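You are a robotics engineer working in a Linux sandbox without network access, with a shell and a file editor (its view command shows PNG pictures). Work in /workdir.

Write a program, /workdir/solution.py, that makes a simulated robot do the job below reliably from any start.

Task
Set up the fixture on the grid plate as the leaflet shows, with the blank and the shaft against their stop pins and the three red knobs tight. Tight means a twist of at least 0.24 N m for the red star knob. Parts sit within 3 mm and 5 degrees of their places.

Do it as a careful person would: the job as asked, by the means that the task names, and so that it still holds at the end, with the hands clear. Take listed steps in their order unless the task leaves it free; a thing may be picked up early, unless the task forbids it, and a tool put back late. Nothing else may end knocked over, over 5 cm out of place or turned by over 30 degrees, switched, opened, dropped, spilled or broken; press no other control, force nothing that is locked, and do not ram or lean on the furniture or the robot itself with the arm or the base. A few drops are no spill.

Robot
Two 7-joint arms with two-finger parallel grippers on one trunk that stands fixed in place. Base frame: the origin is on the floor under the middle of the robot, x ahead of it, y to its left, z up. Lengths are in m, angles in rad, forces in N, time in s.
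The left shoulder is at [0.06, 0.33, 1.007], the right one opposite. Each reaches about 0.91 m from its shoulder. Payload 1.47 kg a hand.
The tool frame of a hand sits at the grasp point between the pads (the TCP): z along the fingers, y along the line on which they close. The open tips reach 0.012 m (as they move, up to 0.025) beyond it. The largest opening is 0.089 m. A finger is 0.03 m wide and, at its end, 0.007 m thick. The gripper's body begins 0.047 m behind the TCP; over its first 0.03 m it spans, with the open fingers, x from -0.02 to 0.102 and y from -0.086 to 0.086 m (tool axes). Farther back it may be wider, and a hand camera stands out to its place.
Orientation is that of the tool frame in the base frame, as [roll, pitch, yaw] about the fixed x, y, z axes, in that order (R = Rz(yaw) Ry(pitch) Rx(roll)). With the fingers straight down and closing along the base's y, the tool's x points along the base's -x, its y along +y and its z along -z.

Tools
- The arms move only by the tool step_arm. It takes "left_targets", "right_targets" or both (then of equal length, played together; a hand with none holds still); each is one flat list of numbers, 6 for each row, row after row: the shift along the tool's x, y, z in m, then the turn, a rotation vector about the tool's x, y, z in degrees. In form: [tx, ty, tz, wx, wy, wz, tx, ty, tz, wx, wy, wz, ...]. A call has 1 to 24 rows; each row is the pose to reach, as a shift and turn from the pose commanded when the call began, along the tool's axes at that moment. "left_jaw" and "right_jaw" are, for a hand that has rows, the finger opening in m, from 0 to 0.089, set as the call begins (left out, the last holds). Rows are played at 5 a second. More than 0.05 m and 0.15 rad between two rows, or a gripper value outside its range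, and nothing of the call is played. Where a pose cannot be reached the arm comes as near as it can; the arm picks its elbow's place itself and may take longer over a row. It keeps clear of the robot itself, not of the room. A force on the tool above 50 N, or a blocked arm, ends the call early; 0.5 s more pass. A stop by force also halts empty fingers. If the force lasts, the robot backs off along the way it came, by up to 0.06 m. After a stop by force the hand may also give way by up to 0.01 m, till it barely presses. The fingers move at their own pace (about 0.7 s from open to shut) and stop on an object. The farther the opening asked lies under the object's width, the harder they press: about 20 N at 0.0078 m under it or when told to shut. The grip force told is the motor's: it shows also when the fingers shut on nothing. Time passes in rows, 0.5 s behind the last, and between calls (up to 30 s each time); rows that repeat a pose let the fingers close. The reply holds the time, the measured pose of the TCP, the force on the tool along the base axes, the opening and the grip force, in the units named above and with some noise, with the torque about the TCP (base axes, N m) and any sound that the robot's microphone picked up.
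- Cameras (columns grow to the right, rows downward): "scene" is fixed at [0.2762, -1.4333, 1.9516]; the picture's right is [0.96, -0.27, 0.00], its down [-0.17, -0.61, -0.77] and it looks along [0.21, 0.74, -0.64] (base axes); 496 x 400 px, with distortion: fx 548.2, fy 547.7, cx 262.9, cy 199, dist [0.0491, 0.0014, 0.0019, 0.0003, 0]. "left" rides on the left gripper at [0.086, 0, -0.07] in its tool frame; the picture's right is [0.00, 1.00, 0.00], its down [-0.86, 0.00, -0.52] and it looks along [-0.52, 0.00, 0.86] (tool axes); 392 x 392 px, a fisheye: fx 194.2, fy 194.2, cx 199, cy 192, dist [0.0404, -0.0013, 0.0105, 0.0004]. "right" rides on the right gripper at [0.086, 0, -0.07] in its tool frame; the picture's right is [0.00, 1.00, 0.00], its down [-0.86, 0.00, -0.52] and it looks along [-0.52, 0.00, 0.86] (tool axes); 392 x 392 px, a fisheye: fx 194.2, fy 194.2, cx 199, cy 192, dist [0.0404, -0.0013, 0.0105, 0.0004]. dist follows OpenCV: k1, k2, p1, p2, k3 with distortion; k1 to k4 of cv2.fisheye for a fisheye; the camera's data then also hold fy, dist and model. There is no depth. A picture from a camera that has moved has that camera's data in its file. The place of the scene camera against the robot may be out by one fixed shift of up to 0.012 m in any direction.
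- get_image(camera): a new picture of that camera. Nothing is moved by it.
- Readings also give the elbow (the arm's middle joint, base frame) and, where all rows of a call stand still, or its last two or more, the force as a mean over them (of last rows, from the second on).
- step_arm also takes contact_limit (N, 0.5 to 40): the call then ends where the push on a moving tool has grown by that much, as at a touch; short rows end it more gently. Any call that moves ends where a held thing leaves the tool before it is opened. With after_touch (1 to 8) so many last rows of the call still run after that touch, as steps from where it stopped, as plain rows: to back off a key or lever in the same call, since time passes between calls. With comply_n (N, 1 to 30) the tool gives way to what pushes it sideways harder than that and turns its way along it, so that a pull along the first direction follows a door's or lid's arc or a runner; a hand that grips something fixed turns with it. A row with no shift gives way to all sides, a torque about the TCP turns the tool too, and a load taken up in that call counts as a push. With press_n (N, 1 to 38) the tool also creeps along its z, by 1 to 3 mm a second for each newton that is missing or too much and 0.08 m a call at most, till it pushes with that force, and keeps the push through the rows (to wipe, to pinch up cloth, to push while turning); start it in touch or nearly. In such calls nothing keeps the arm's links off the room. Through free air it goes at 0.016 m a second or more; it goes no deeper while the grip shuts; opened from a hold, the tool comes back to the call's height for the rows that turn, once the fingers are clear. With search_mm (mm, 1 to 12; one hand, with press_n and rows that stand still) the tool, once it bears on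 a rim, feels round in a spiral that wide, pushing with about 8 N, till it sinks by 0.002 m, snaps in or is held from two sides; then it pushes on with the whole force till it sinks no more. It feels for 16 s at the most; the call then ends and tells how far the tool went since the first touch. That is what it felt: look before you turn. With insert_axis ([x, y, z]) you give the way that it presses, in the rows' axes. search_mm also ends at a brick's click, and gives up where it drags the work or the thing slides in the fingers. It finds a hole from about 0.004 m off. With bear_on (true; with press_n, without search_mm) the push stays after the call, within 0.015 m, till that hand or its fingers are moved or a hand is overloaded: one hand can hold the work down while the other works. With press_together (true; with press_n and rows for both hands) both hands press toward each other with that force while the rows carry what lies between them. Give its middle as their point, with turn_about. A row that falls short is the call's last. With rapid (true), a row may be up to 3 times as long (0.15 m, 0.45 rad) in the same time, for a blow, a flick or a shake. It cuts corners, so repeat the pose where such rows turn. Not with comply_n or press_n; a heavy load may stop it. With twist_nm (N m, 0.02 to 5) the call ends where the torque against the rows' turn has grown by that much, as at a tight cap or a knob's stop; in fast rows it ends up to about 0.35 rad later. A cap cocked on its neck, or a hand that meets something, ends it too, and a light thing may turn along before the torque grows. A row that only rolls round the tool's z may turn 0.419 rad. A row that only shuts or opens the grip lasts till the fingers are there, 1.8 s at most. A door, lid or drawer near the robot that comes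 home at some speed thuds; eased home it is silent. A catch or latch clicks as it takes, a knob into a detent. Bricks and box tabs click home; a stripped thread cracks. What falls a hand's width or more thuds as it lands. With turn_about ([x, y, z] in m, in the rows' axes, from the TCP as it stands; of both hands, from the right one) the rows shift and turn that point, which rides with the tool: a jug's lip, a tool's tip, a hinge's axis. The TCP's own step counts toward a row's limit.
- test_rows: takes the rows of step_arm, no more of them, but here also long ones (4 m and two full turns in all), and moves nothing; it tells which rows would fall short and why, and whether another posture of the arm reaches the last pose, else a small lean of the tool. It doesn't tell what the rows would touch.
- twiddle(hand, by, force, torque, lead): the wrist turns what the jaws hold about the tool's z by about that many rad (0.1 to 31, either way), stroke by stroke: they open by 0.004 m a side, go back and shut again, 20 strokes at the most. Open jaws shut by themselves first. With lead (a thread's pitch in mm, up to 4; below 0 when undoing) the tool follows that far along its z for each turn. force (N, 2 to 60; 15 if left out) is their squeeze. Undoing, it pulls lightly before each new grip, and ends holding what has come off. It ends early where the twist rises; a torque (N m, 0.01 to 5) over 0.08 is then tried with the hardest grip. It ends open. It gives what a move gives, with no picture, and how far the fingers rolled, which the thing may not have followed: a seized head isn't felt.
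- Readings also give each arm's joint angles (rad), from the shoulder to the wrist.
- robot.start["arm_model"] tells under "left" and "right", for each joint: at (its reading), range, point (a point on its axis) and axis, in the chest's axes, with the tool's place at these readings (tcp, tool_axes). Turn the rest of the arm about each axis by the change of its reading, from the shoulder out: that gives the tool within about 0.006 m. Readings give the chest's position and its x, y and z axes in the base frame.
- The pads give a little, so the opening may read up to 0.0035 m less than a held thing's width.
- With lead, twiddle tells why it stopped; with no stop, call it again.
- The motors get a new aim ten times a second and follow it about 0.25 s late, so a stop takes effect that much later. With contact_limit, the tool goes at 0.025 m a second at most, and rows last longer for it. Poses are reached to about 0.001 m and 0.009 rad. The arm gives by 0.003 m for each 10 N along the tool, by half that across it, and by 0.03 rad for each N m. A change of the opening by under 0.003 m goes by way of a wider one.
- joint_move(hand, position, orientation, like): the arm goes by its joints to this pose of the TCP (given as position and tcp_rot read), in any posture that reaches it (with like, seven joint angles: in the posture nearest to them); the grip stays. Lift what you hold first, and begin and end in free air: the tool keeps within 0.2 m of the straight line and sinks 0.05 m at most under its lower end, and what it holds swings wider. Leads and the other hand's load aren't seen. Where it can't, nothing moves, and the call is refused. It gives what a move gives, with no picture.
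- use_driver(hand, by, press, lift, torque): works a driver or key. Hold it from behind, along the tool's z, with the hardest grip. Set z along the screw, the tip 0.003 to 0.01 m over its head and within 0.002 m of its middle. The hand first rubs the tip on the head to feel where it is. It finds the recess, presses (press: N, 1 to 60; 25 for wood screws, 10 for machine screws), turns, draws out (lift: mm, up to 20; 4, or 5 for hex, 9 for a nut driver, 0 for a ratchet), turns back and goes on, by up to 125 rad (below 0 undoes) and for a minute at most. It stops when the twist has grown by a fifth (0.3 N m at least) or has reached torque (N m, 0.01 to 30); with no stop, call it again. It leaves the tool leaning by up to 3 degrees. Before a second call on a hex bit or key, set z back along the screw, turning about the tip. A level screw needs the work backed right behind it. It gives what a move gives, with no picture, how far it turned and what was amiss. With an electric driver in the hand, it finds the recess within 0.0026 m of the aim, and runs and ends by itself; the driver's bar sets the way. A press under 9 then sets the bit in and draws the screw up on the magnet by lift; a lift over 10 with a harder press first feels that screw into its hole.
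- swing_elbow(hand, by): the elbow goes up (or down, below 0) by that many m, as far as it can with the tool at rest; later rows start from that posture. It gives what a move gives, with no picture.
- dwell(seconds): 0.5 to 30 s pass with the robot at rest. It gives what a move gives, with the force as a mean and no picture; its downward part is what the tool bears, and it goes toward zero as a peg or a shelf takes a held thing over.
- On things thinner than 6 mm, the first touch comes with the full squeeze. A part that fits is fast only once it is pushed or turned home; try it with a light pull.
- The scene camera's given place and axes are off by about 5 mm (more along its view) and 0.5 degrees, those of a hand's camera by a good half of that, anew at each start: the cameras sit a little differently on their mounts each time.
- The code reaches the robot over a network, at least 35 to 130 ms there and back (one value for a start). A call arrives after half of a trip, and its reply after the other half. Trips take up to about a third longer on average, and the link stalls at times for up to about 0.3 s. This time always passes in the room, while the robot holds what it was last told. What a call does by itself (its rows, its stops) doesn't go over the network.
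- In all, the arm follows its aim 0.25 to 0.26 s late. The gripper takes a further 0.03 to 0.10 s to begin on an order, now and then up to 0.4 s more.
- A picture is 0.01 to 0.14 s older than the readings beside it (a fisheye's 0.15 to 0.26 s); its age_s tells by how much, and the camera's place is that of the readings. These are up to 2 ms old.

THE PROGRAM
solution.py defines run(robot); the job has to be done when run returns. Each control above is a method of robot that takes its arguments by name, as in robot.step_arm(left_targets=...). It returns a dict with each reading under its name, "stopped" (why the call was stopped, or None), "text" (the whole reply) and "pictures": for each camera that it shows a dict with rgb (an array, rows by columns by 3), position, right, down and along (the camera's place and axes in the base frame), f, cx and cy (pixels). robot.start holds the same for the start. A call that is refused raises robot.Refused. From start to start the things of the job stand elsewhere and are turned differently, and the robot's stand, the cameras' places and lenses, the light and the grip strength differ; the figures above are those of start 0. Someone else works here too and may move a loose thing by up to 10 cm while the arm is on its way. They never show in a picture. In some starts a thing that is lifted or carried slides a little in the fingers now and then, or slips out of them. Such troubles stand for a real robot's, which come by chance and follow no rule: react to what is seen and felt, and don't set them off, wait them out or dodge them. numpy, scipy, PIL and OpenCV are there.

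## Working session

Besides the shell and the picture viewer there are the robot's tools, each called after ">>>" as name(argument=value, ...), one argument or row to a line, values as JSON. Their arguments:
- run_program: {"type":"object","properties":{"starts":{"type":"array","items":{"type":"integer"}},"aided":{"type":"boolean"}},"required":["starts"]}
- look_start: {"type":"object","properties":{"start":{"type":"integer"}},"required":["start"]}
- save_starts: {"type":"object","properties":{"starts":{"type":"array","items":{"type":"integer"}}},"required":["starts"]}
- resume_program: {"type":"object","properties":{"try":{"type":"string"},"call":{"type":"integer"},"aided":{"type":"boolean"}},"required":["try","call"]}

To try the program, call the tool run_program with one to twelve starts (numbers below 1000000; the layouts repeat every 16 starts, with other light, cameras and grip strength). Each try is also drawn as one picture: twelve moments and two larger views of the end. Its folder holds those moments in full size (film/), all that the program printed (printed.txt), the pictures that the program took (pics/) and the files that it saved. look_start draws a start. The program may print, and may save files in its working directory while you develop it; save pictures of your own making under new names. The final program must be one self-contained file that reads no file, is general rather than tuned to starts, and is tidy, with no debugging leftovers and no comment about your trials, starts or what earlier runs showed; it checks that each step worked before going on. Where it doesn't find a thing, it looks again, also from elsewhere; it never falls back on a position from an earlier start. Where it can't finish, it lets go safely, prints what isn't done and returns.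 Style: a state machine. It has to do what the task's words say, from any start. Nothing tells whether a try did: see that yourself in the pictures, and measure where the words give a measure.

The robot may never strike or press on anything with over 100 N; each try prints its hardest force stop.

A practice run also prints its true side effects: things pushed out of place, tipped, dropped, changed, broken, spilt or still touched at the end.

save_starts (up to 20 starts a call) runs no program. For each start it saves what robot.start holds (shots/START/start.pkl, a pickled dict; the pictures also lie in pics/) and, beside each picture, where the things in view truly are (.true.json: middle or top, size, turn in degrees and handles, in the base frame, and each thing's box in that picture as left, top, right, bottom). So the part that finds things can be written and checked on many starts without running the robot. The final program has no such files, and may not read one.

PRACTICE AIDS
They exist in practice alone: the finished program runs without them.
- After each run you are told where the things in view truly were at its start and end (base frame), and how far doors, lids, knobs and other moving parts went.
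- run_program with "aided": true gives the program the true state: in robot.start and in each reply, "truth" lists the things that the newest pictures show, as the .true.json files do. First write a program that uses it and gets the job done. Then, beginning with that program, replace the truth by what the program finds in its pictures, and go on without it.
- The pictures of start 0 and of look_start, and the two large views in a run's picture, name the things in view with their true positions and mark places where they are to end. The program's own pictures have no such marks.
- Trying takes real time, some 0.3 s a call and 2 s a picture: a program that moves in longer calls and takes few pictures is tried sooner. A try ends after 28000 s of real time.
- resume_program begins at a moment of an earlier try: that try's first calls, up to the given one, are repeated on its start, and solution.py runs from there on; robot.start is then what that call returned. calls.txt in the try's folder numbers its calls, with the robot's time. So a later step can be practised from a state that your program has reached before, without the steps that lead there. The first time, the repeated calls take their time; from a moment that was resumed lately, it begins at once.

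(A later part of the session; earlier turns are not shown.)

>>> run_program(
  starts=[100,101,102,103,104,105,106,107,108,109,110,111],
)

```text
start 100: the program ran to its end; ended at 2327 s after 1348 calls; force stops 1, the hardest at 50 N; side effects: none; picture: runs/023_start100/film.png
truly, at the start (base frame, m): red-banded rest pad middle [0.611, 0.314, 0.76], turned -80.0 degrees; red-banded rest pad middle [0.619, 0.263, 0.76], turned -80.0 degrees; red-banded rest pad middle [0.628, 0.213, 0.76], turned -80.0 degrees; blue-banded stop pin middle [0.636, 0.163, 0.768], turned -80.0 degrees; blue-banded stop pin middle [0.645, 0.113, 0.768], turned -80.0 degrees; blue-banded stop pin middle [0.668, 0.323, 0.768], turned -80.0 degrees; blue-banded stop pin middle [0.676, 0.273, 0.768], turned -80.0 degrees; yellow-banded heel post middle [0.685, 0.223, 0.778], turned -80.0 degrees; yellow-banded heel post middle [0.693, 0.172, 0.778], turned -80.0 degrees; yellow-banded heel post middle [0.702, 0.122, 0.778], turned -80.0 degrees; black vee block middle [0.734, 0.292, 0.768], turned -80.0 degrees; black vee block middle [0.754, 0.174, 0.768], turned -80.0 degrees; square aluminium blank middle [0.804, -0.312, 0.758], turned -94.0 degrees; turned aluminium shaft middle [0.724, -0.506, 0.763], turned -65.0 degrees; steel strap clamp middle [0.558, -0.293, 0.746], turned -118.0 degrees; steel strap clamp middle [0.648, -0.286, 0.746], turned -81.0 degrees
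truly, at the end (base frame, m): red-banded rest pad middle [0.72, -0.02, 0.762], turned -50.0 degrees; blue-banded stop pin middle [0.81, -0.11, 0.77], turned -101.0 degrees; blue-banded stop pin middle [0.781, -0.02, 0.771], turned -56.0 degrees; blue-banded stop pin middle [0.75, 0.041, 0.771], turned -146.0 degrees; blue-banded stop pin middle [0.69, 0.04, 0.77], turned -146.0 degrees; yellow-banded heel post middle [0.81, 0.01, 0.78], turned -69.0 degrees; yellow-banded heel post middle [0.63, 0.01, 0.78], turned -90.0 degrees; yellow-banded heel post middle [0.72, -0.17, 0.78], turned -30.0 degrees; black vee block middle [0.75, -0.11, 0.77], turned -90.0 degrees; black vee block middle [0.69, -0.11, 0.77], turned -90.0 degrees; square aluminium blank middle [0.723, 0.005, 0.792], turned -89.0 degrees; turned aluminium shaft middle [0.733, -0.11, 0.795], turned -90.0 degrees; steel strap clamp middle [0.719, -0.143, 0.816], turned -90.0 degrees; steel strap clamp middle [0.658, 0.011, 0.816], turned -178.0 degrees; steel strap clamp middle [0.781, 0.01, 0.816], turned 0.0 degrees; red star knob middle [0.72, -0.14, 0.833], turned -30.0 degrees
98 carry t pad it slipped out of the fingers
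313 carry t pad it slipped out of the fingers
941 check blank it does not sit in its place
1023 check blank it does not sit in its place
1086 check blank it does not sit in its place
1151 check blank it does not sit in its place
left 0 [] twists [[0.31, 0.39], [0.32, 0.32], [0.35, 0.33]]

start 101: the program ran to its end; ended at 1943 s after 1020 calls; force stops 0; side effects: none; picture: runs/023_start101/film.png
truly, at the start (base frame, m): red-banded rest pad middle [0.629, 0.39, 0.76], turned -89.0 degrees; red-banded rest pad middle [0.63, 0.339, 0.76], turned -89.0 degrees; red-banded rest pad middle [0.632, 0.288, 0.76], turned -89.0 degrees; blue-banded stop pin middle [0.633, 0.237, 0.768], turned -89.0 degrees; blue-banded stop pin middle [0.634, 0.186, 0.768], turned -89.0 degrees; blue-banded stop pin middle [0.687, 0.391, 0.768], turned -89.0 degrees; blue-banded stop pin middle [0.688, 0.34, 0.768], turned -89.0 degrees; yellow-banded heel post middle [0.689, 0.29, 0.778], turned -89.0 degrees; yellow-banded heel post middle [0.691, 0.239, 0.778], turned -89.0 degrees; yellow-banded heel post middle [0.692, 0.188, 0.778], turned -89.0 degrees; black vee block middle [0.748, 0.351, 0.768], turned -89.0 degrees; black vee block middle [0.751, 0.231, 0.768], turned -89.0 degrees; square aluminium blank middle [0.795, -0.301, 0.758], turned -102.0 degrees; turned aluminium shaft middle [0.736, -0.517, 0.763], turned -112.0 degrees; steel strap clamp middle [0.564, -0.295, 0.746], turned -76.0 degrees; steel strap clamp middle [0.614, -0.293, 0.746], turned -89.0 degrees
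truly, at the end (base frame, m): red-banded rest pad middle [0.72, -0.02, 0.762], turned -100.0 degrees; blue-banded stop pin middle [0.78, -0.02, 0.77], turned -59.0 degrees; blue-banded stop pin middle [0.81, -0.11, 0.77], turned -109.0 degrees; yellow-banded heel post middle [0.63, 0.01, 0.78], turned -100.0 degrees; yellow-banded heel post middle [0.81, 0.01, 0.78], turned -81.0 degrees; yellow-banded heel post middle [0.72, -0.17, 0.78], turned -47.0 degrees; black vee block middle [0.75, -0.11, 0.77], turned -90.0 degrees; black vee block middle [0.69, -0.11, 0.77], turned -90.0 degrees; square aluminium blank middle [0.722, 0.005, 0.792], turned -90.0 degrees; turned aluminium shaft middle [0.733, -0.11, 0.795], turned -90.0 degrees; steel strap clamp middle [0.782, 0.009, 0.816], turned -1.0 degrees; steel strap clamp middle [0.658, 0.01, 0.816], turned -180.0 degrees; steel strap clamp middle [0.719, -0.142, 0.816], turned -87.0 degrees; red star knob middle [0.78, 0.01, 0.833], turned -34.0 degrees; red star knob middle [0.72, -0.14, 0.833], turned -31.0 degrees; red star knob middle [0.66, 0.01, 0.833], turned -29.0 degrees
947 screw_on  knob it does not catch the thread
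left 0 [] twists [[0.32, 0.36], [0.48, 0.54], [0.33, 0.33]]

start 102: the program ran to its end; ended at 1707 s after 906 calls; force stops 0; side effects: none; picture: runs/023_start102/film.png
truly, at the start (base frame, m): red-banded rest pad middle [0.578, 0.305, 0.76], turned -63.0 degrees; red-banded rest pad middle [0.6, 0.259, 0.76], turned -63.0 degrees; red-banded rest pad middle [0.623, 0.213, 0.76], turned -63.0 degrees; blue-banded stop pin middle [0.646, 0.168, 0.768], turned -63.0 degrees; blue-banded stop pin middle [0.669, 0.122, 0.768], turned -63.0 degrees; blue-banded stop pin middle [0.629, 0.331, 0.768], turned -63.0 degrees; blue-banded stop pin middle [0.652, 0.285, 0.768], turned -63.0 degrees; yellow-banded heel post middle [0.675, 0.239, 0.778], turned -63.0 degrees; yellow-banded heel post middle [0.698, 0.194, 0.778], turned -63.0 degrees; yellow-banded heel post middle [0.721, 0.148, 0.778], turned -63.0 degrees; black vee block middle [0.702, 0.32, 0.768], turned -63.0 degrees; black vee block middle [0.756, 0.213, 0.768], turned -63.0 degrees; square aluminium blank middle [0.876, -0.327, 0.758], turned -115.0 degrees; turned aluminium shaft middle [0.814, -0.489, 0.763], turned -97.0 degrees; steel strap clamp middle [0.544, -0.313, 0.746], turned -101.0 degrees; steel strap clamp middle [0.656, -0.316, 0.746], turned -92.0 degrees
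truly, at the end (base frame, m): red-banded rest pad middle [0.75, 0.01, 0.762], turned -73.0 degrees; red-banded rest pad middle [0.69, 0.01, 0.762], turned -70.0 degrees; red-banded rest pad middle [0.72, -0.02, 0.762], turned -50.0 degrees; blue-banded stop pin middle [0.781, -0.02, 0.77], turned -32.0 degrees; blue-banded stop pin middle [0.811, -0.11, 0.77], turned -79.0 degrees; blue-banded stop pin middle [0.69, 0.041, 0.77], turned -129.0 degrees; blue-banded stop pin middle [0.75, 0.04, 0.77], turned -130.0 degrees; yellow-banded heel post middle [0.81, 0.01, 0.78], turned -49.0 degrees; yellow-banded heel post middle [0.63, 0.01, 0.78], turned -70.0 degrees; yellow-banded heel post middle [0.72, -0.17, 0.78], turned -20.0 degrees; black vee block middle [0.75, -0.11, 0.77], turned -90.0 degrees; black vee block middle [0.69, -0.11, 0.77], turned -90.0 degrees; square aluminium blank middle [0.723, 0.004, 0.792], turned -91.0 degrees; turned aluminium shaft middle [0.733, -0.11, 0.795], turned -90.0 degrees; steel strap clamp middle [0.72, -0.142, 0.816], turned -90.0 degrees; steel strap clamp middle [0.659, 0.01, 0.816], turned -179.0 degrees
688 check blank it does not sit in its place
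left 0 [] twists [[0.32, 0.31], [0.31, 0.32], [0.34, 0.34]]

start 103: the program ran to its end; ended at 1800 s after 992 calls; force stops 0; side effects: none; picture: runs/023_start103/film.png
truly, at the start (base frame, m): red-banded rest pad middle [0.679, 0.4, 0.76], turned -100.0 degrees; red-banded rest pad middle [0.671, 0.349, 0.76], turned -100.0 degrees; red-banded rest pad middle [0.662, 0.299, 0.76], turned -100.0 degrees; blue-banded stop pin middle [0.653, 0.249, 0.768], turned -100.0 degrees; blue-banded stop pin middle [0.645, 0.199, 0.768], turned -100.0 degrees; blue-banded stop pin middle [0.736, 0.39, 0.768], turned -100.0 degrees; blue-banded stop pin middle [0.728, 0.34, 0.768], turned -100.0 degrees; yellow-banded heel post middle [0.719, 0.289, 0.778], turned -100.0 degrees; yellow-banded heel post middle [0.71, 0.239, 0.778], turned -100.0 degrees; yellow-banded heel post middle [0.702, 0.189, 0.778], turned -100.0 degrees; black vee block middle [0.788, 0.338, 0.768], turned -100.0 degrees; black vee block middle [0.768, 0.22, 0.768], turned -100.0 degrees; square aluminium blank middle [0.867, -0.338, 0.758], turned -84.0 degrees; turned aluminium shaft middle [0.736, -0.517, 0.763], turned -79.0 degrees; steel strap clamp middle [0.551, -0.283, 0.746], turned -101.0 degrees; steel strap clamp middle [0.626, -0.332, 0.746], turned -111.0 degrees
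truly, at the end (base frame, m): red-banded rest pad middle [0.72, -0.02, 0.762], turned -120.0 degrees; blue-banded stop pin middle [0.781, -0.02, 0.77], turned -70.0 degrees; blue-banded stop pin middle [0.81, -0.11, 0.77], turned -142.0 degrees; blue-banded stop pin middle [0.69, 0.04, 0.77], turned -179.0 degrees; blue-banded stop pin middle [0.75, 0.041, 0.77], turned -169.0 degrees; yellow-banded heel post middle [0.63, 0.01, 0.78], turned -120.0 degrees; yellow-banded heel post middle [0.81, 0.01, 0.78], turned -87.0 degrees; yellow-banded heel post middle [0.72, -0.17, 0.78], turned -59.0 degrees; black vee block middle [0.69, -0.11, 0.77], turned -90.0 degrees; black vee block middle [0.75, -0.11, 0.77], turned -90.0 degrees; square aluminium blank middle [0.723, 0.005, 0.792], turned -89.0 degrees; turned aluminium shaft middle [0.732, -0.11, 0.795], turned -90.0 degrees; steel strap clamp middle [0.781, 0.01, 0.816], turned 2.0 degrees; steel strap clamp middle [0.72, -0.142, 0.816], turned -89.0 degrees; steel strap clamp middle [0.658, 0.011, 0.816], turned 180.0 degrees; red star knob middle [0.66, 0.01, 0.833], turned -137.0 degrees
323 carry p pin it slipped out of the fingers
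left 0 [] twists [[0.32, 0.35], [0.33, 0.33], [0.32, 0.34]]

start 104: the program ran to its end; ended at 2619 s after 1622 calls; force stops 0; side effects: none; picture: runs/023_start104/film.png
truly, at the start (base frame, m): red-banded rest pad middle [0.569, 0.354, 0.76], turned -65.0 degrees; red-banded rest pad middle [0.59, 0.308, 0.76], turned -65.0 degrees; red-banded rest pad middle [0.612, 0.262, 0.76], turned -65.0 degrees; blue-banded stop pin middle [0.634, 0.216, 0.768], turned -65.0 degrees; blue-banded stop pin middle [0.655, 0.17, 0.768], turned -65.0 degrees; blue-banded stop pin middle [0.621, 0.379, 0.768], turned -65.0 degrees; blue-banded stop pin middle [0.643, 0.333, 0.768], turned -65.0 degrees; yellow-banded heel post middle [0.664, 0.287, 0.778], turned -65.0 degrees; yellow-banded heel post middle [0.686, 0.241, 0.778], turned -65.0 degrees; yellow-banded heel post middle [0.708, 0.195, 0.778], turned -65.0 degrees; black vee block middle [0.693, 0.367, 0.768], turned -65.0 degrees; black vee block middle [0.744, 0.258, 0.768], turned -65.0 degrees; square aluminium blank middle [0.845, -0.28, 0.758], turned -91.0 degrees; turned aluminium shaft middle [0.864, -0.4, 0.763], turned -59.0 degrees; steel strap clamp middle [0.561, -0.286, 0.746], turned -94.0 degrees; steel strap clamp middle [0.618, -0.31, 0.746], turned -87.0 degrees
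truly, at the end (base frame, m): red-banded rest pad middle [0.75, 0.01, 0.762], turned -85.0 degrees; red-banded rest pad middle [0.69, 0.01, 0.762], turned -70.0 degrees; red-banded rest pad middle [0.72, -0.02, 0.762], turned -55.0 degrees; blue-banded stop pin middle [0.78, -0.02, 0.77], turned -28.0 degrees; blue-banded stop pin middle [0.81, -0.11, 0.77], turned -6.0 degrees; blue-banded stop pin middle [0.75, 0.04, 0.77], turned -140.0 degrees; blue-banded stop pin middle [0.69, 0.04, 0.77], turned -130.0 degrees; yellow-banded heel post middle [0.81, 0.01, 0.78], turned -60.0 degrees; yellow-banded heel post middle [0.63, 0.01, 0.78], turned -78.0 degrees; yellow-banded heel post middle [0.72, -0.17, 0.78], turned -30.0 degrees; black vee block middle [0.75, -0.11, 0.77], turned -90.0 degrees; black vee block middle [0.69, -0.11, 0.77], turned -90.0 degrees; square aluminium blank middle [0.845, -0.28, 0.758], turned -90.0 degrees; turned aluminium shaft middle [0.832, -0.331, 0.755], turned -83.0 degrees; steel strap clamp middle [0.561, -0.286, 0.746], turned -94.0 degrees; steel strap clamp middle [0.618, -0.31, 0.746], turned -87.0 degrees
218 carry p pin it slipped out of the fingers
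500 pick p pin the fingers do not hold it
910 carry shaft it slipped out of the fingers
935 plan shaft there is no way to take hold of it
948 plan shaft there is no way to take hold of it
1131 plan shaft there is no way to take hold of it
1155 plan shaft there is no way to take hold of it
1201 plan shaft there is no way to take hold of it
1488 plan shaft there is no way to take hold of it
1741 plan shaft there is no way to take hold of it
2023 plan shaft there is no way to take hold of it
2313 plan shaft there is no way to take hold of it
2613 search shaft it is nowhere to be seen
left 8 ['the shaft at row 0, column -1', 'the blank at row 0, column 3'] twists [0, 0, 0]

start 105: the program ran to its end; ended at 1870 s after 965 calls; force stops 0; side effects: none; picture: runs/023_start105/film.png
truly, at the start (base frame, m): red-banded rest pad middle [0.573, 0.313, 0.76], turned -75.0 degrees; red-banded rest pad middle [0.586, 0.264, 0.76], turned -75.0 degrees; red-banded rest pad middle [0.599, 0.215, 0.76], turned -75.0 degrees; blue-banded stop pin middle [0.612, 0.165, 0.768], turned -75.0 degrees; blue-banded stop pin middle [0.626, 0.116, 0.768], turned -75.0 degrees; blue-banded stop pin middle [0.629, 0.328, 0.768], turned -75.0 degrees; blue-banded stop pin middle [0.642, 0.279, 0.768], turned -75.0 degrees; yellow-banded heel post middle [0.655, 0.23, 0.778], turned -75.0 degrees; yellow-banded heel post middle [0.668, 0.18, 0.778], turned -75.0 degrees; yellow-banded heel post middle [0.682, 0.131, 0.778], turned -75.0 degrees; black vee block middle [0.698, 0.303, 0.768], turned -75.0 degrees; black vee block middle [0.729, 0.187, 0.768], turned -75.0 degrees; square aluminium blank middle [0.846, -0.337, 0.758], turned -76.0 degrees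; turned aluminium shaft middle [0.826, -0.515, 0.763], turned -73.0 degrees; steel strap clamp middle [0.579, -0.259, 0.746], turned -79.0 degrees; steel strap clamp middle [0.634, -0.289, 0.746], turned -92.0 degrees
truly, at the end (base frame, m): red-banded rest pad middle [0.72, -0.02, 0.762], turned -61.0 degrees; blue-banded stop pin middle [0.781, -0.02, 0.77], turned -54.0 degrees; blue-banded stop pin middle [0.81, -0.11, 0.77], turned -90.0 degrees; blue-banded stop pin middle [0.69, 0.041, 0.77], turned -145.0 degrees; blue-banded stop pin middle [0.75, 0.04, 0.77], turned -142.0 degrees; yellow-banded heel post middle [0.63, 0.01, 0.78], turned -90.0 degrees; yellow-banded heel post middle [0.81, 0.01, 0.78], turned -55.0 degrees; yellow-banded heel post middle [0.72, -0.17, 0.78], turned -20.0 degrees; black vee block middle [0.75, -0.11, 0.77], turned -90.0 degrees; black vee block middle [0.69, -0.11, 0.77], turned -90.0 degrees; square aluminium blank middle [0.723, 0.005, 0.792], turned -91.0 degrees; turned aluminium shaft middle [0.732, -0.11, 0.795], turned -90.0 degrees; steel strap clamp middle [0.782, 0.009, 0.816], turned 0.0 degrees; steel strap clamp middle [0.657, 0.01, 0.816], turned -179.0 degrees; steel strap clamp middle [0.72, -0.142, 0.816], turned -90.0 degrees; red star knob middle [0.78, 0.01, 0.833], turned 11.0 degrees
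910 screw_on  knob it does not catch the thread
left 0 [] twists [[0.35, 0.33], [0.34, 0.34], [0.34, 0.33]]

start 106: the program ran to its end; ended at 1111 s after 678 calls; force stops 0; side effects: none; picture: runs/023_start106/film.png
truly, at the start (base frame, m): red-banded rest pad middle [0.62, 0.357, 0.76], turned -74.0 degrees; red-banded rest pad middle [0.634, 0.308, 0.76], turned -74.0 degrees; red-banded rest pad middle [0.648, 0.259, 0.76], turned -74.0 degrees; blue-banded stop pin middle [0.662, 0.21, 0.768], turned -74.0 degrees; blue-banded stop pin middle [0.676, 0.161, 0.768], turned -74.0 degrees; blue-banded stop pin middle [0.676, 0.373, 0.768], turned -74.0 degrees; blue-banded stop pin middle [0.69, 0.324, 0.768], turned -74.0 degrees; yellow-banded heel post middle [0.704, 0.275, 0.778], turned -74.0 degrees; yellow-banded heel post middle [0.718, 0.226, 0.778], turned -74.0 degrees; yellow-banded heel post middle [0.732, 0.177, 0.778], turned -74.0 degrees; black vee block middle [0.745, 0.349, 0.768], turned -74.0 degrees; black vee block middle [0.778, 0.234, 0.768], turned -74.0 degrees; square aluminium blank middle [0.876, -0.316, 0.758], turned -73.0 degrees; turned aluminium shaft middle [0.758, -0.514, 0.763], turned -116.0 degrees; steel strap clamp middle [0.584, -0.293, 0.746], turned -92.0 degrees; steel strap clamp middle [0.652, -0.333, 0.746], turned -87.0 degrees
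truly, at the end (base frame, m): red-banded rest pad middle [0.75, 0.01, 0.762], turned -90.0 degrees; red-banded rest pad middle [0.69, 0.01, 0.762], turned -81.0 degrees; red-banded rest pad middle [0.72, -0.02, 0.762], turned -60.0 degrees; blue-banded stop pin middle [0.78, -0.02, 0.77], turned -50.0 degrees; blue-banded stop pin middle [0.81, -0.11, 0.77], turned -105.0 degrees; blue-banded stop pin middle [0.75, 0.04, 0.77], turned -148.0 degrees; blue-banded stop pin middle [0.69, 0.04, 0.77], turned -140.0 degrees; yellow-banded heel post middle [0.81, 0.01, 0.78], turned -70.0 degrees; yellow-banded heel post middle [0.72, -0.17, 0.78], turned -31.0 degrees; black vee block middle [0.745, 0.349, 0.768], turned -74.0 degrees; black vee block middle [0.778, 0.234, 0.768], turned -74.0 degrees; square aluminium blank middle [0.876, -0.316, 0.758], turned -73.0 degrees; turned aluminium shaft middle [0.758, -0.514, 0.763], turned -116.0 degrees; steel strap clamp middle [0.584, -0.293, 0.746], turned -92.0 degrees; steel strap clamp middle [0.652, -0.333, 0.746], turned -87.0 degrees; steel strap clamp middle [0.706, -0.336, 0.746], turned -94.0 degrees
290 pick p pin the fingers do not hold it
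324 carry p pin it slipped out of the fingers
520 carry  post it slipped out of the fingers
710 search  post it is nowhere to be seen
911 search  post it is nowhere to be seen
1105 search  post it is nowhere to be seen
left 11 ['the heel post at row -3, column 3', 'the vee block at row 1, column -1'] twists [0, 0, 0]

start 107: the program ran to its end; ended at 1420 s after 812 calls; force stops 0; side effects: none; picture: runs/023_start107/film.png
truly, at the start (base frame, m): red-banded rest pad middle [0.677, 0.349, 0.76], turned -102.0 degrees; red-banded rest pad middle [0.666, 0.299, 0.76], turned -102.0 degrees; red-banded rest pad middle [0.655, 0.249, 0.76], turned -102.0 degrees; blue-banded stop pin middle [0.645, 0.199, 0.768], turned -102.0 degrees; blue-banded stop pin middle [0.634, 0.149, 0.768], turned -102.0 degrees; blue-banded stop pin middle [0.734, 0.336, 0.768], turned -102.0 degrees; blue-banded stop pin middle [0.723, 0.287, 0.768], turned -102.0 degrees; yellow-banded heel post middle [0.712, 0.237, 0.778], turned -102.0 degrees; yellow-banded heel post middle [0.701, 0.187, 0.778], turned -102.0 degrees; yellow-banded heel post middle [0.69, 0.137, 0.778], turned -102.0 degrees; black vee block middle [0.783, 0.283, 0.768], turned -102.0 degrees; black vee block middle [0.758, 0.165, 0.768], turned -102.0 degrees; square aluminium blank middle [0.859, -0.337, 0.758], turned -70.0 degrees; turned aluminium shaft middle [0.846, -0.455, 0.763], turned -110.0 degrees; steel strap clamp middle [0.559, -0.271, 0.746], turned -69.0 degrees; steel strap clamp middle [0.633, -0.332, 0.746], turned -79.0 degrees
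truly, at the end (base frame, m): red-banded rest pad middle [0.69, 0.01, 0.762], turned -111.0 degrees; red-banded rest pad middle [0.75, 0.01, 0.762], turned -110.0 degrees; red-banded rest pad middle [0.72, -0.02, 0.762], turned -99.0 degrees; blue-banded stop pin middle [0.78, -0.02, 0.77], turned -70.0 degrees; blue-banded stop pin middle [0.81, -0.11, 0.77], turned -120.0 degrees; blue-banded stop pin middle [0.69, 0.04, 0.77], turned -171.0 degrees; blue-banded stop pin middle [0.75, 0.04, 0.77], turned -170.0 degrees; yellow-banded heel post middle [0.63, 0.01, 0.78], turned -103.0 degrees; yellow-banded heel post middle [0.81, 0.01, 0.78], turned -90.0 degrees; yellow-banded heel post middle [0.72, -0.17, 0.78], turned -50.0 degrees; black vee block middle [0.784, 0.285, 0.768], turned -103.0 degrees; black vee block middle [0.656, 0.09, 0.75], turned 6.0 degrees; square aluminium blank middle [0.859, -0.337, 0.758], turned -70.0 degrees; turned aluminium shaft middle [0.846, -0.455, 0.763], turned -110.0 degrees; steel strap clamp middle [0.559, -0.271, 0.746], turned -69.0 degrees; steel strap clamp middle [0.633, -0.332, 0.746], turned -79.0 degrees
496 carry block it slipped out of the fingers
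554 carry block it slipped out of the fingers
789 plan block there is no way to take hold of it
992 plan block there is no way to take hold of it
1201 search block it is nowhere to be seen
1413 search block it is nowhere to be seen
left 10 ['the vee block at row 1, column -1', 'the vee block at row -1, column -1'] twists [0, 0, 0]

start 108: the program ran to its end; ended at 2206 s after 1237 calls; force stops 0; side effects: none; picture: runs/023_start108/film.png
truly, at the start (base frame, m): red-banded rest pad middle [0.664, 0.367, 0.76], turned -94.0 degrees; red-banded rest pad middle [0.661, 0.316, 0.76], turned -94.0 degrees; red-banded rest pad middle [0.658, 0.265, 0.76], turned -94.0 degrees; blue-banded stop pin middle [0.654, 0.214, 0.768], turned -94.0 degrees; blue-banded stop pin middle [0.651, 0.163, 0.768], turned -94.0 degrees; blue-banded stop pin middle [0.722, 0.363, 0.768], turned -94.0 degrees; blue-banded stop pin middle [0.719, 0.312, 0.768], turned -94.0 degrees; yellow-banded heel post middle [0.715, 0.261, 0.778], turned -94.0 degrees; yellow-banded heel post middle [0.712, 0.21, 0.778], turned -94.0 degrees; yellow-banded heel post middle [0.709, 0.159, 0.778], turned -94.0 degrees; black vee block middle [0.779, 0.317, 0.768], turned -94.0 degrees; black vee block middle [0.771, 0.197, 0.768], turned -94.0 degrees; square aluminium blank middle [0.853, -0.33, 0.758], turned -94.0 degrees; turned aluminium shaft middle [0.783, -0.478, 0.763], turned -92.0 degrees; steel strap clamp middle [0.572, -0.27, 0.746], turned -113.0 degrees; steel strap clamp middle [0.639, -0.29, 0.746], turned -107.0 degrees
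truly, at the end (base frame, m): red-banded rest pad middle [0.69, 0.01, 0.762], turned -110.0 degrees; red-banded rest pad middle [0.72, -0.02, 0.762], turned -110.0 degrees; red-banded rest pad middle [0.75, 0.01, 0.762], turned -100.0 degrees; blue-banded stop pin middle [0.781, -0.02, 0.77], turned -74.0 degrees; blue-banded stop pin middle [0.81, -0.11, 0.77], turned -109.0 degrees; blue-banded stop pin middle [0.69, 0.041, 0.77], turned -169.0 degrees; blue-banded stop pin middle [0.75, 0.04, 0.77], turned 161.0 degrees; yellow-banded heel post middle [0.63, 0.01, 0.78], turned -92.0 degrees; yellow-banded heel post middle [0.72, -0.17, 0.78], turned -59.0 degrees; yellow-banded heel post middle [0.81, 0.01, 0.78], turned -79.0 degrees; black vee block middle [0.75, -0.11, 0.77], turned -90.0 degrees; black vee block middle [0.69, -0.11, 0.77], turned -90.0 degrees; square aluminium blank middle [0.723, 0.004, 0.792], turned -91.0 degrees; turned aluminium shaft middle [0.733, -0.11, 0.795], turned -90.0 degrees; steel strap clamp middle [0.72, -0.142, 0.816], turned -89.0 degrees; steel strap clamp middle [0.781, 0.01, 0.816], turned 0.0 degrees
273 carry p pin it slipped out of the fingers
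573 carry  post it slipped out of the fingers
left 0 [] twists [[0.32, 0.32], [0.33, 0.32], [0.33, 0.32]]

start 109: the program ran to its end; ended at 2251 s after 1253 calls; force stops 0; side effects: none; picture: runs/023_start109/film.png
truly, at the start (base frame, m): red-banded rest pad middle [0.617, 0.373, 0.76], turned -94.0 degrees; red-banded rest pad middle [0.614, 0.322, 0.76], turned -94.0 degrees; red-banded rest pad middle [0.611, 0.271, 0.76], turned -94.0 degrees; blue-banded stop pin middle [0.608, 0.22, 0.768], turned -94.0 degrees; blue-banded stop pin middle [0.604, 0.169, 0.768], turned -94.0 degrees; blue-banded stop pin middle [0.675, 0.369, 0.768], turned -94.0 degrees; blue-banded stop pin middle [0.672, 0.318, 0.768], turned -94.0 degrees; yellow-banded heel post middle [0.669, 0.267, 0.778], turned -94.0 degrees; yellow-banded heel post middle [0.665, 0.216, 0.778], turned -94.0 degrees; yellow-banded heel post middle [0.662, 0.165, 0.778], turned -94.0 degrees; black vee block middle [0.732, 0.323, 0.768], turned -94.0 degrees; black vee block middle [0.725, 0.204, 0.768], turned -94.0 degrees; square aluminium blank middle [0.796, -0.363, 0.758], turned -70.0 degrees; turned aluminium shaft middle [0.807, -0.514, 0.763], turned -57.0 degrees; steel strap clamp middle [0.583, -0.326, 0.746], turned -120.0 degrees; steel strap clamp middle [0.643, -0.341, 0.746], turned -91.0 degrees
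truly, at the end (base frame, m): red-banded rest pad middle [0.75, 0.01, 0.762], turned -111.0 degrees; red-banded rest pad middle [0.69, 0.01, 0.762], turned -100.0 degrees; red-banded rest pad middle [0.72, -0.02, 0.762], turned -111.0 degrees; blue-banded stop pin middle [0.811, -0.11, 0.77], turned -121.0 degrees; blue-banded stop pin middle [0.781, -0.02, 0.77], turned -75.0 degrees; blue-banded stop pin middle [0.69, 0.041, 0.771], turned -169.0 degrees; blue-banded stop pin middle [0.75, 0.04, 0.77], turned -160.0 degrees; yellow-banded heel post middle [0.63, 0.01, 0.78], turned -110.0 degrees; yellow-banded heel post middle [0.72, -0.17, 0.78], turned -59.0 degrees; yellow-banded heel post middle [0.81, 0.01, 0.78], turned -79.0 degrees; black vee block middle [0.75, -0.11, 0.77], turned -90.0 degrees; black vee block middle [0.69, -0.11, 0.77], turned -90.0 degrees; square aluminium blank middle [0.723, 0.005, 0.792], turned -91.0 degrees; turned aluminium shaft middle [0.733, -0.11, 0.795], turned -90.0 degrees; steel strap clamp middle [0.72, -0.141, 0.816], turned -90.0 degrees; steel strap clamp middle [0.659, 0.01, 0.816], turned -179.0 degrees
142 carry t pad it slipped out of the fingers
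228 pick t pad the fingers do not hold it
311 pick t pad the fingers did not close on it
left 0 [] twists [[0.31, 0.31], [0.31, 0.32], [0.33, 0.36]]

start 110: the program ran to its end; ended at 1758 s after 951 calls; force stops 0; side effects: none; picture: runs/023_start110/film.png
truly, at the start (base frame, m): red-banded rest pad middle [0.633, 0.325, 0.76], turned -87.0 degrees; red-banded rest pad middle [0.636, 0.274, 0.76], turned -87.0 degrees; red-banded rest pad middle [0.639, 0.223, 0.76], turned -87.0 degrees; blue-banded stop pin middle [0.642, 0.173, 0.768], turned -87.0 degrees; blue-banded stop pin middle [0.644, 0.122, 0.768], turned -87.0 degrees; blue-banded stop pin middle [0.691, 0.328, 0.768], turned -87.0 degrees; blue-banded stop pin middle [0.694, 0.278, 0.768], turned -87.0 degrees; yellow-banded heel post middle [0.697, 0.227, 0.778], turned -87.0 degrees; yellow-banded heel post middle [0.699, 0.176, 0.778], turned -87.0 degrees; yellow-banded heel post middle [0.702, 0.125, 0.778], turned -87.0 degrees; black vee block middle [0.753, 0.29, 0.768], turned -87.0 degrees; black vee block middle [0.76, 0.17, 0.768], turned -87.0 degrees; square aluminium blank middle [0.821, -0.339, 0.758], turned -58.0 degrees; turned aluminium shaft middle [0.838, -0.522, 0.763], turned -119.0 degrees; steel strap clamp middle [0.588, -0.302, 0.746], turned -88.0 degrees; steel strap clamp middle [0.632, -0.297, 0.746], turned -88.0 degrees
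truly, at the end (base frame, m): red-banded rest pad middle [0.69, 0.01, 0.762], turned -100.0 degrees; red-banded rest pad middle [0.75, 0.01, 0.762], turned -90.0 degrees; red-banded rest pad middle [0.72, -0.02, 0.762], turned -69.0 degrees; blue-banded stop pin middle [0.81, -0.11, 0.77], turned -109.0 degrees; blue-banded stop pin middle [0.781, -0.02, 0.77], turned -54.0 degrees; blue-banded stop pin middle [0.69, 0.041, 0.77], turned -162.0 degrees; blue-banded stop pin middle [0.75, 0.041, 0.77], turned -147.0 degrees; yellow-banded heel post middle [0.63, 0.01, 0.78], turned -98.0 degrees; yellow-banded heel post middle [0.72, -0.17, 0.78], turned -50.0 degrees; yellow-banded heel post middle [0.81, 0.01, 0.78], turned -70.0 degrees; black vee block middle [0.75, -0.11, 0.77], turned -90.0 degrees; black vee block middle [0.69, -0.11, 0.77], turned -90.0 degrees; square aluminium blank middle [0.723, 0.005, 0.792], turned -90.0 degrees; turned aluminium shaft middle [0.733, -0.11, 0.795], turned -90.0 degrees; steel strap clamp middle [0.782, 0.009, 0.816], turned -1.0 degrees; steel strap clamp middle [0.659, 0.01, 0.816], turned -179.0 degrees
left 0 [] twists [[0.33, 0.39], [0.37, 0.33], [0.34, 0.33]]

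start 111: the program ran to its end; ended at 1864 s after 989 calls; force stops 0; side effects: none; picture: runs/023_start111/film.png
truly, at the start (base frame, m): red-banded rest pad middle [0.605, 0.327, 0.76], turned -79.0 degrees; red-banded rest pad middle [0.615, 0.277, 0.76], turned -79.0 degrees; red-banded rest pad middle [0.624, 0.227, 0.76], turned -79.0 degrees; blue-banded stop pin middle [0.634, 0.176, 0.768], turned -79.0 degrees; blue-banded stop pin middle [0.643, 0.126, 0.768], turned -79.0 degrees; blue-banded stop pin middle [0.662, 0.338, 0.768], turned -79.0 degrees; blue-banded stop pin middle [0.672, 0.287, 0.768], turned -79.0 degrees; yellow-banded heel post middle [0.681, 0.237, 0.778], turned -79.0 degrees; yellow-banded heel post middle [0.691, 0.187, 0.778], turned -79.0 degrees; yellow-banded heel post middle [0.7, 0.137, 0.778], turned -79.0 degrees; black vee block middle [0.729, 0.307, 0.768], turned -79.0 degrees; black vee block middle [0.751, 0.19, 0.768], turned -79.0 degrees; square aluminium blank middle [0.85, -0.35, 0.758], turned -95.0 degrees; turned aluminium shaft middle [0.854, -0.516, 0.763], turned -59.0 degrees; steel strap clamp middle [0.563, -0.288, 0.746], turned -101.0 degrees; steel strap clamp middle [0.638, -0.321, 0.746], turned -104.0 degrees
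truly, at the end (base frame, m): red-banded rest pad middle [0.72, -0.02, 0.762], turned -49.0 degrees; blue-banded stop pin middle [0.811, -0.11, 0.77], turned -101.0 degrees; blue-banded stop pin middle [0.781, -0.02, 0.771], turned -56.0 degrees; blue-banded stop pin middle [0.75, 0.041, 0.771], turned -146.0 degrees; blue-banded stop pin middle [0.69, 0.04, 0.77], turned -146.0 degrees; yellow-banded heel post middle [0.81, 0.01, 0.78], turned -73.0 degrees; yellow-banded heel post middle [0.63, 0.01, 0.78], turned -90.0 degrees; yellow-banded heel post middle [0.72, -0.17, 0.78], turned -30.0 degrees; black vee block middle [0.75, -0.11, 0.77], turned -90.0 degrees; black vee block middle [0.69, -0.11, 0.77], turned -90.0 degrees; square aluminium blank middle [0.723, 0.005, 0.792], turned -89.0 degrees; turned aluminium shaft middle [0.733, -0.11, 0.795], turned -90.0 degrees; steel strap clamp middle [0.72, -0.142, 0.816], turned -88.0 degrees; steel strap clamp middle [0.782, 0.01, 0.816], turned -1.0 degrees; steel strap clamp middle [0.658, 0.011, 0.816], turned -179.0 degrees; red star knob middle [0.72, -0.14, 0.833], turned -33.0 degrees
714 check blank it does not sit in its place
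left 0 [] twists [[0.34, 0.32], [0.37, 0.38], [0.32, 0.32]]
```

```bash
cd /workdir; grep -n "force on the tool\|50 N\|backed off" runs/023_start100/log.txt | cut -c1-330 | head -5; for s in 104 106 107; do echo "--- $s"; grep -E "^FOUND|^Trouble|^plan|^maybe|^close" runs/023_start$s/log.txt | sed 's/np.float64//g' | tail -n 400 | awk '/slipped/{p=1} p' | grep -v "^plan.*insert" | cut -c1-150 > /tmp/l$s.txt; wc -l /tmp/l$s.txt; done; grep -n "" /tmp/l104.txt | sed -n '/shaft/,$p' | head -24
```

```text
1347:  #858 1408.7 step r n12 [0.7783, 0.0, 0.8635] [77.1, 39.9, 1.2] F[-1.0, -1.8, -0.2] T[-0.02, 0.03, -0.05] o0.0348 g27.7 q[-0.1, 1.4, 1.2, 0.7, -0.6, 1.0, -1.0] {'contact_limit': 4} STOP 6: the force on the tool passed its limit at 50 N (the readings are from after the stop); the commanded pose is now the measured one ['sto
1349:  #859 1412.3 step r n15 [0.7713, 0.0144, 0.8634] [-27.1, 39.3, 0.3] F[-3.9, -1.8, 0.2] T[0.21, 0.13, -0.01] o0.0348 g27.9 q[0.5, 1.1, 0.2, 0.8, -0.9, 1.0, 1.4] {'twist_nm': 0.15}  ['stops so far: 1, the hardest at 50 N']
1351:  #860 1414.2 step r n7 [0.7713, 0.0144, 0.8634] [-27.1, 39.3, 0.3] F[-4.7, -1.4, -3.2] T[0.22, -0.03, 0.0] o0.0348 g27.5 q[0.5, 1.1, 0.2, 0.8, -0.9, 1.0, 1.4] {'contact_limit': 5}  ['stops so far: 1, the hardest at 50 N']
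1353:  #861 1415.8 step r n2 [0.7713, 0.0144, 0.8634] [-27.2, 39.3, 0.3] F[-0.6, -0.1, 0.1] T[0.03, 0.0, -0.01] o0.0468 g0.0 q[0.5, 1.1, 0.2, 0.8, -0.9, 1.0, 1.4] {'right_jaw': 0.047}  ['stops so far: 1, the hardest at 50 N']
1354:  #862 1417.8 step r n7 [0.773, 0.0146, 0.9176] [-26.7, 39.6, -0.3] F[0.7, -0.1, -0.5] T[-0.01, 0.02, -0.03] o0.0468 g0.1 q[0.5, 1.1, 0.2, 0.7, -0.9, 1.1, 1.3]   ['stops so far: 1, the hardest at 50 N']
--- 104
236 /tmp/l104.txt
--- 106
50 /tmp/l106.txt
--- 107
81 /tmp/l107.txt
32:plan 3.24 lay_shaft right [31. 45.  0.] [-0. 45. -0.] 0.03 [ 0.8624 -0.4006  0.748 ] [ 0.7263 -0.1046  0.7857]
33:Trouble with the shaft at row 0, column -1: it slipped out of the fingers.
34:maybe [ 0.8309 -0.3313  0.755 ] 0.88 [0.8 1.  0. ]
35:close [((0.95), 0, 0), ((0.94), 0, 0), ((0.9), 0, 1), ((0.9), 0, 1), ((0.9), 0, 1), ((0.9), 0, 1)] [0.91 1.   0.  ]
36:maybe [ 0.8195 -0.1563  0.755 ] 0.53 [0.52 0.97 0.12]
37:FOUND shaft 0 [ 0.8308 -0.3311  0.755 ] 7 0 0.95
38:Trouble with the shaft at row 0, column -1: there is no way to take hold of it.
39:maybe [ 0.8306 -0.3313  0.755 ] 0.95 [0.92 1.   0.  ]
40:close [((0.95), 0, 0), ((0.95), 0, 0), ((0.9), 0, 1), ((0.9), 0, 1), ((0.9), 0, 1), ((0.82), 0, 0)] [0.92 1.   0.  ]
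41:FOUND shaft 0 [ 0.8306 -0.3313  0.755 ] 7 0 0.85
42:Trouble with the shaft at row 0, column -1: there is no way to take hold of it.
43:maybe [ 0.8306 -0.3312  0.755 ] 0.94 [0.9 1.  0. ]
44:close [((0.94), 0, 0), ((0.94), 0, 0), ((0.89), 0, 1), ((0.89), 0, 1), ((0.89), 0, 1), ((0.82), 0, 0)] [0.9 1.  0. ]
45:maybe [ 0.8306 -0.3313  0.755 ] 0.95 [0.91 1.   0.  ]
46:close [((0.95), 0, 0), ((0.94), 0, 0), ((0.9), 0, 1), ((0.9), 0, 1), ((0.9), 0, 1), ((0.9), 0, 1)] [0.91 1.   0.  ]
47:maybe [ 0.8193 -0.1541  0.755 ] 0.54 [0.53 0.97 0.12]
48:close [((0.55), 0, 0), ((0.54), 0, 0), ((0.51), 0, 1), ((0.51), 0, 1), ((0.5), 0, 1), ((0.5), 0, 0)] [0.53 0.97 0.12]
49:maybe [ 0.6895 -0.2097  0.763 ] 0.51 [0.5  0.99 0.12]
50:maybe [ 0.5899 -0.25    0.755 ] 0.45 [0.31 0.95 0.  ]
51:maybe [ 0.82   -0.6983  0.755 ] 0.47 [0.33 1.   0.  ]
52:maybe [ 0.6199 -0.1524  0.7592] 0.48 [0.52 0.99 0.12]
53:maybe [ 0.7222 -0.6978  0.763 ] 0.44 [0.3 1.  0. ]
54:maybe [0.9507 0.0254 0.755 ] 0.75 [0.61 1.   0.  ]
55:close [((0.77), 0, 0), ((0.77), 0, 0), ((0.77), 0, 0), ((0.76), 0, 0), ((0.7), 0, 4), ((0.7), 0, 1)] [0.63 1.   0.  ]
```

```bash
cd /workdir; sed -n 1338,1348p runs/023_start100/log.txt | cut -c1-260; echo; grep -B12 -A2 "heel post at row -3, column 3: it slipped" runs/023_start106/log.txt | cut -c1-200 | tail -9; grep -A14 "it slipped" /tmp/l106.txt | tail -15; echo; grep -E "FOUND|Trouble|^plan" /tmp/l107.txt; grep -n "pic " runs/023_start106/log.txt | awk -F: -v n=$(grep -n "heel post at row -3, column 3: it slipped" runs/023_start106/log.txt | cut -d: -f1) '$1>n' | head -3
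```

```text
width 0.035 [ 0.3736 -0.1026 -0.6249]
  #852 1396.0 step r n4 [0.5437, -0.5092, 0.7922] [-20.0, 40.1, 0.1] F[0.4, -0.6, 0.5] T[-0.02, -0.03, 0.01] o0.035 g27.9 q[0.1, 0.5, -0.5, 2.5, -0.4, -0.6, 0.5]   
== carry the star knob at row 2, column 3
  #853 1401.9 step r n24 [0.7774, 0.0009, 0.8793] [78.1, 39.9, -0.5] F[0.6, -0.3, -0.5] T[0.01, 0.0, -0.03] o0.035 g28.4 q[-0.1, 1.4, 1.2, 0.8, -0.7, 1.0, -0.9]   
== screw_on the star knob at row 2, column 3
  #854 1403.7 step r n6 [0.7771, 0.0022, 0.868] [77.5, 40.1, 0.4] F[-0.6, 0.9, -0.9] T[0.04, 0.02, 0.03] o0.035 g28.1 q[-0.1, 1.4, 1.2, 0.8, -0.6, 1.0, -0.9] {'contact_limit': 5}  
  #855 1404.8 step r n3 [0.7772, 0.001, 0.8667] [77.5, 40.1, 0.4] F[0.1, -0.2, -0.8] T[0.06, 0.0, 0.02] o0.035 g27.8 q[-0.1, 1.4, 1.2, 0.8, -0.6, 1.0, -0.9]   
  #856 1406.0 step r n3 [0.7783, 0.0006, 0.8672] [77.5, 40.1, 0.4] F[-0.5, 0.3, -1.1] T[0.0, 0.02, 0.0] o0.035 g27.5 q[-0.1, 1.4, 1.2, 0.8, -0.6, 1.0, -0.9]   
  #857 1407.2 step r n3 [0.778, 0.0017, 0.867] [77.5, 40.1, 0.4] F[0.2, -0.1, -0.4] T[0.03, 0.0, 0.0] o0.035 g27.6 q[-0.1, 1.4, 1.2, 0.8, -0.6, 1.0, -0.9]   
  #858 1408.7 step r n12 [0.7783, 0.0, 0.8635] [77.1, 39.9, 1.2] F[-1.0, -1.8, -0.2] T[-0.02, 0.03, -0.05] o0.0348 g27.7 q[-0.1, 1.4, 1.2, 0.7, -0.6, 1.0, -1.0] {'contact_limit': 4} STOP 6: the force on the tool passed its limit at 50 N (the readings are from 
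down 0.008778882822231826 15

  #279 514.5 step l n3 [0.7185, 0.226, 0.8025] [-3.9, -0.1, -0.2] F[1.2, 0.1, 0.3] T[0.03, -0.01, 0.0] o0.0281 g0.1 q[0.1, 0.9, 0.0, 1.2, -0.0, 1.0, 0.1]   
  #280 515.7 step l n2 [0.7185, 0.2261, 0.8026] [-3.9, -0.1, -0.2] F[-0.1, -0.4, -0.7] T[0.01, 0.01, 0.0] o0.0181 g27.8 q[0.1, 0.9, 0.0, 1.2, -0.0, 1.0, 0.1] {'left_jaw': 0.0}  
width 0.0181 [ 1.1266 -0.3488 -0.3599]
  #281 517.1 step l n4 [0.7182, 0.227, 0.8235] [-3.9, -0.1, -0.2] F[-0.2, 0.6, -1.2] T[0.04, -0.03, -0.01] o0.0181 g27.7 q[0.1, 0.8, 0.1, 1.2, -0.0, 1.1, 0.1]   
== carry the heel post at row -3, column 3
  #282 520.5 step l n15 [0.6269, 0.0117, 0.9024] [-20.2, 0.1, -0.0] F[-0.4, 0.1, 0.1] T[0.01, 0.04, -0.01] o0.0 g22.7 q[0.4, 0.7, 0.2, 1.3, -0.1, 1.2, 0.2]  STOP 14: the held thing left the tool; the 
Trouble with the heel post at row -3, column 3: it slipped out of the fingers.
== recover the heel post at row -3, column 3
  #283 521.7 step l n2 [0.6269, 0.0118, 0.9024] [-20.2, 0.1, -0.0] F[0.6, 0.2, -0.6] T[-0.02, 0.0, 0.01] o0.0225 g0.1 q[0.4, 0.7, 0.2, 1.3, -0.1, 1.2, 0.2] {'left_jaw': 0.023}  ['heard: thud']
Trouble with the heel post at row -3, column 3: it slipped out of the fingers.
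maybe [ 0.4995 -0.0165  0.7489] 0.39 [0.3  0.53 0.  ]
maybe [0.7754 0.2388 0.7825] 0.31 [0.3  0.82 0.12]
maybe [ 0.4996 -0.1169  0.7489] 0.38 [0.28 0.52 0.  ]
maybe [ 0.7271 -0.0183  0.798 ] 0.52 [0.52 0.52 0.  ]
maybe [0.7332 0.3203 0.8005] 0.42 [0.36 0.93 0.03]
maybe [ 0.7122 -0.3037  0.7713] 0.52 [0.47 1.   0.04]
maybe [0.7906 0.2427 0.7944] 0.36 [0.27 0.72 0.  ]
maybe [ 0.5    -0.2991  0.7489] 0.39 [0.31 0.52 0.  ]
maybe [0.5009 0.3218 0.7489] 0.39 [0.33 0.48 0.  ]
maybe [ 0.7158 -0.3231  0.7747] 0.48 [0.39 0.88 0.  ]
maybe [0.7532 0.3701 0.7825] 0.41 [0.3  0.83 0.03]
maybe [ 0.5004 -0.4894  0.7489] 0.38 [0.28 0.53 0.  ]
maybe [ 0.8018 -0.5617  0.7609] 0.31 [0.24 0.42 0.  ]
Trouble with the heel post at row -3, column 3: it is nowhere to be seen.

Trouble with the vee block at row 1, column -1: it slipped out of the fingers.
FOUND vee block 1 [0.7273 0.1533 0.7699] -10 0 0.93
plan 1.86 set_down right [-10.  66.  -0.] [  0. -24.   0.] 0.076 [0.7273 0.1533 0.7599] [ 0.5497 -0.0802  0.7659]
Trouble with the vee block at row 1, column -1: it slipped out of the fingers.
FOUND vee block 1 [0.6565 0.083  0.7499] 96 0 0.76
Trouble with the vee block at row 1, column -1: there is no way to take hold of it.
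FOUND vee block 1 [0.6565 0.0832 0.7499] 96 0 0.7
Trouble with the vee block at row 1, column -1: there is no way to take hold of it.
Trouble with the vee block at row 1, column -1: it is nowhere to be seen.
Trouble with the vee block at row 1, column -1: it is nowhere to be seen.
470:  #286 pic 43 left
472:  #288 pic 44 left
475:  #291 pic 45 left
```

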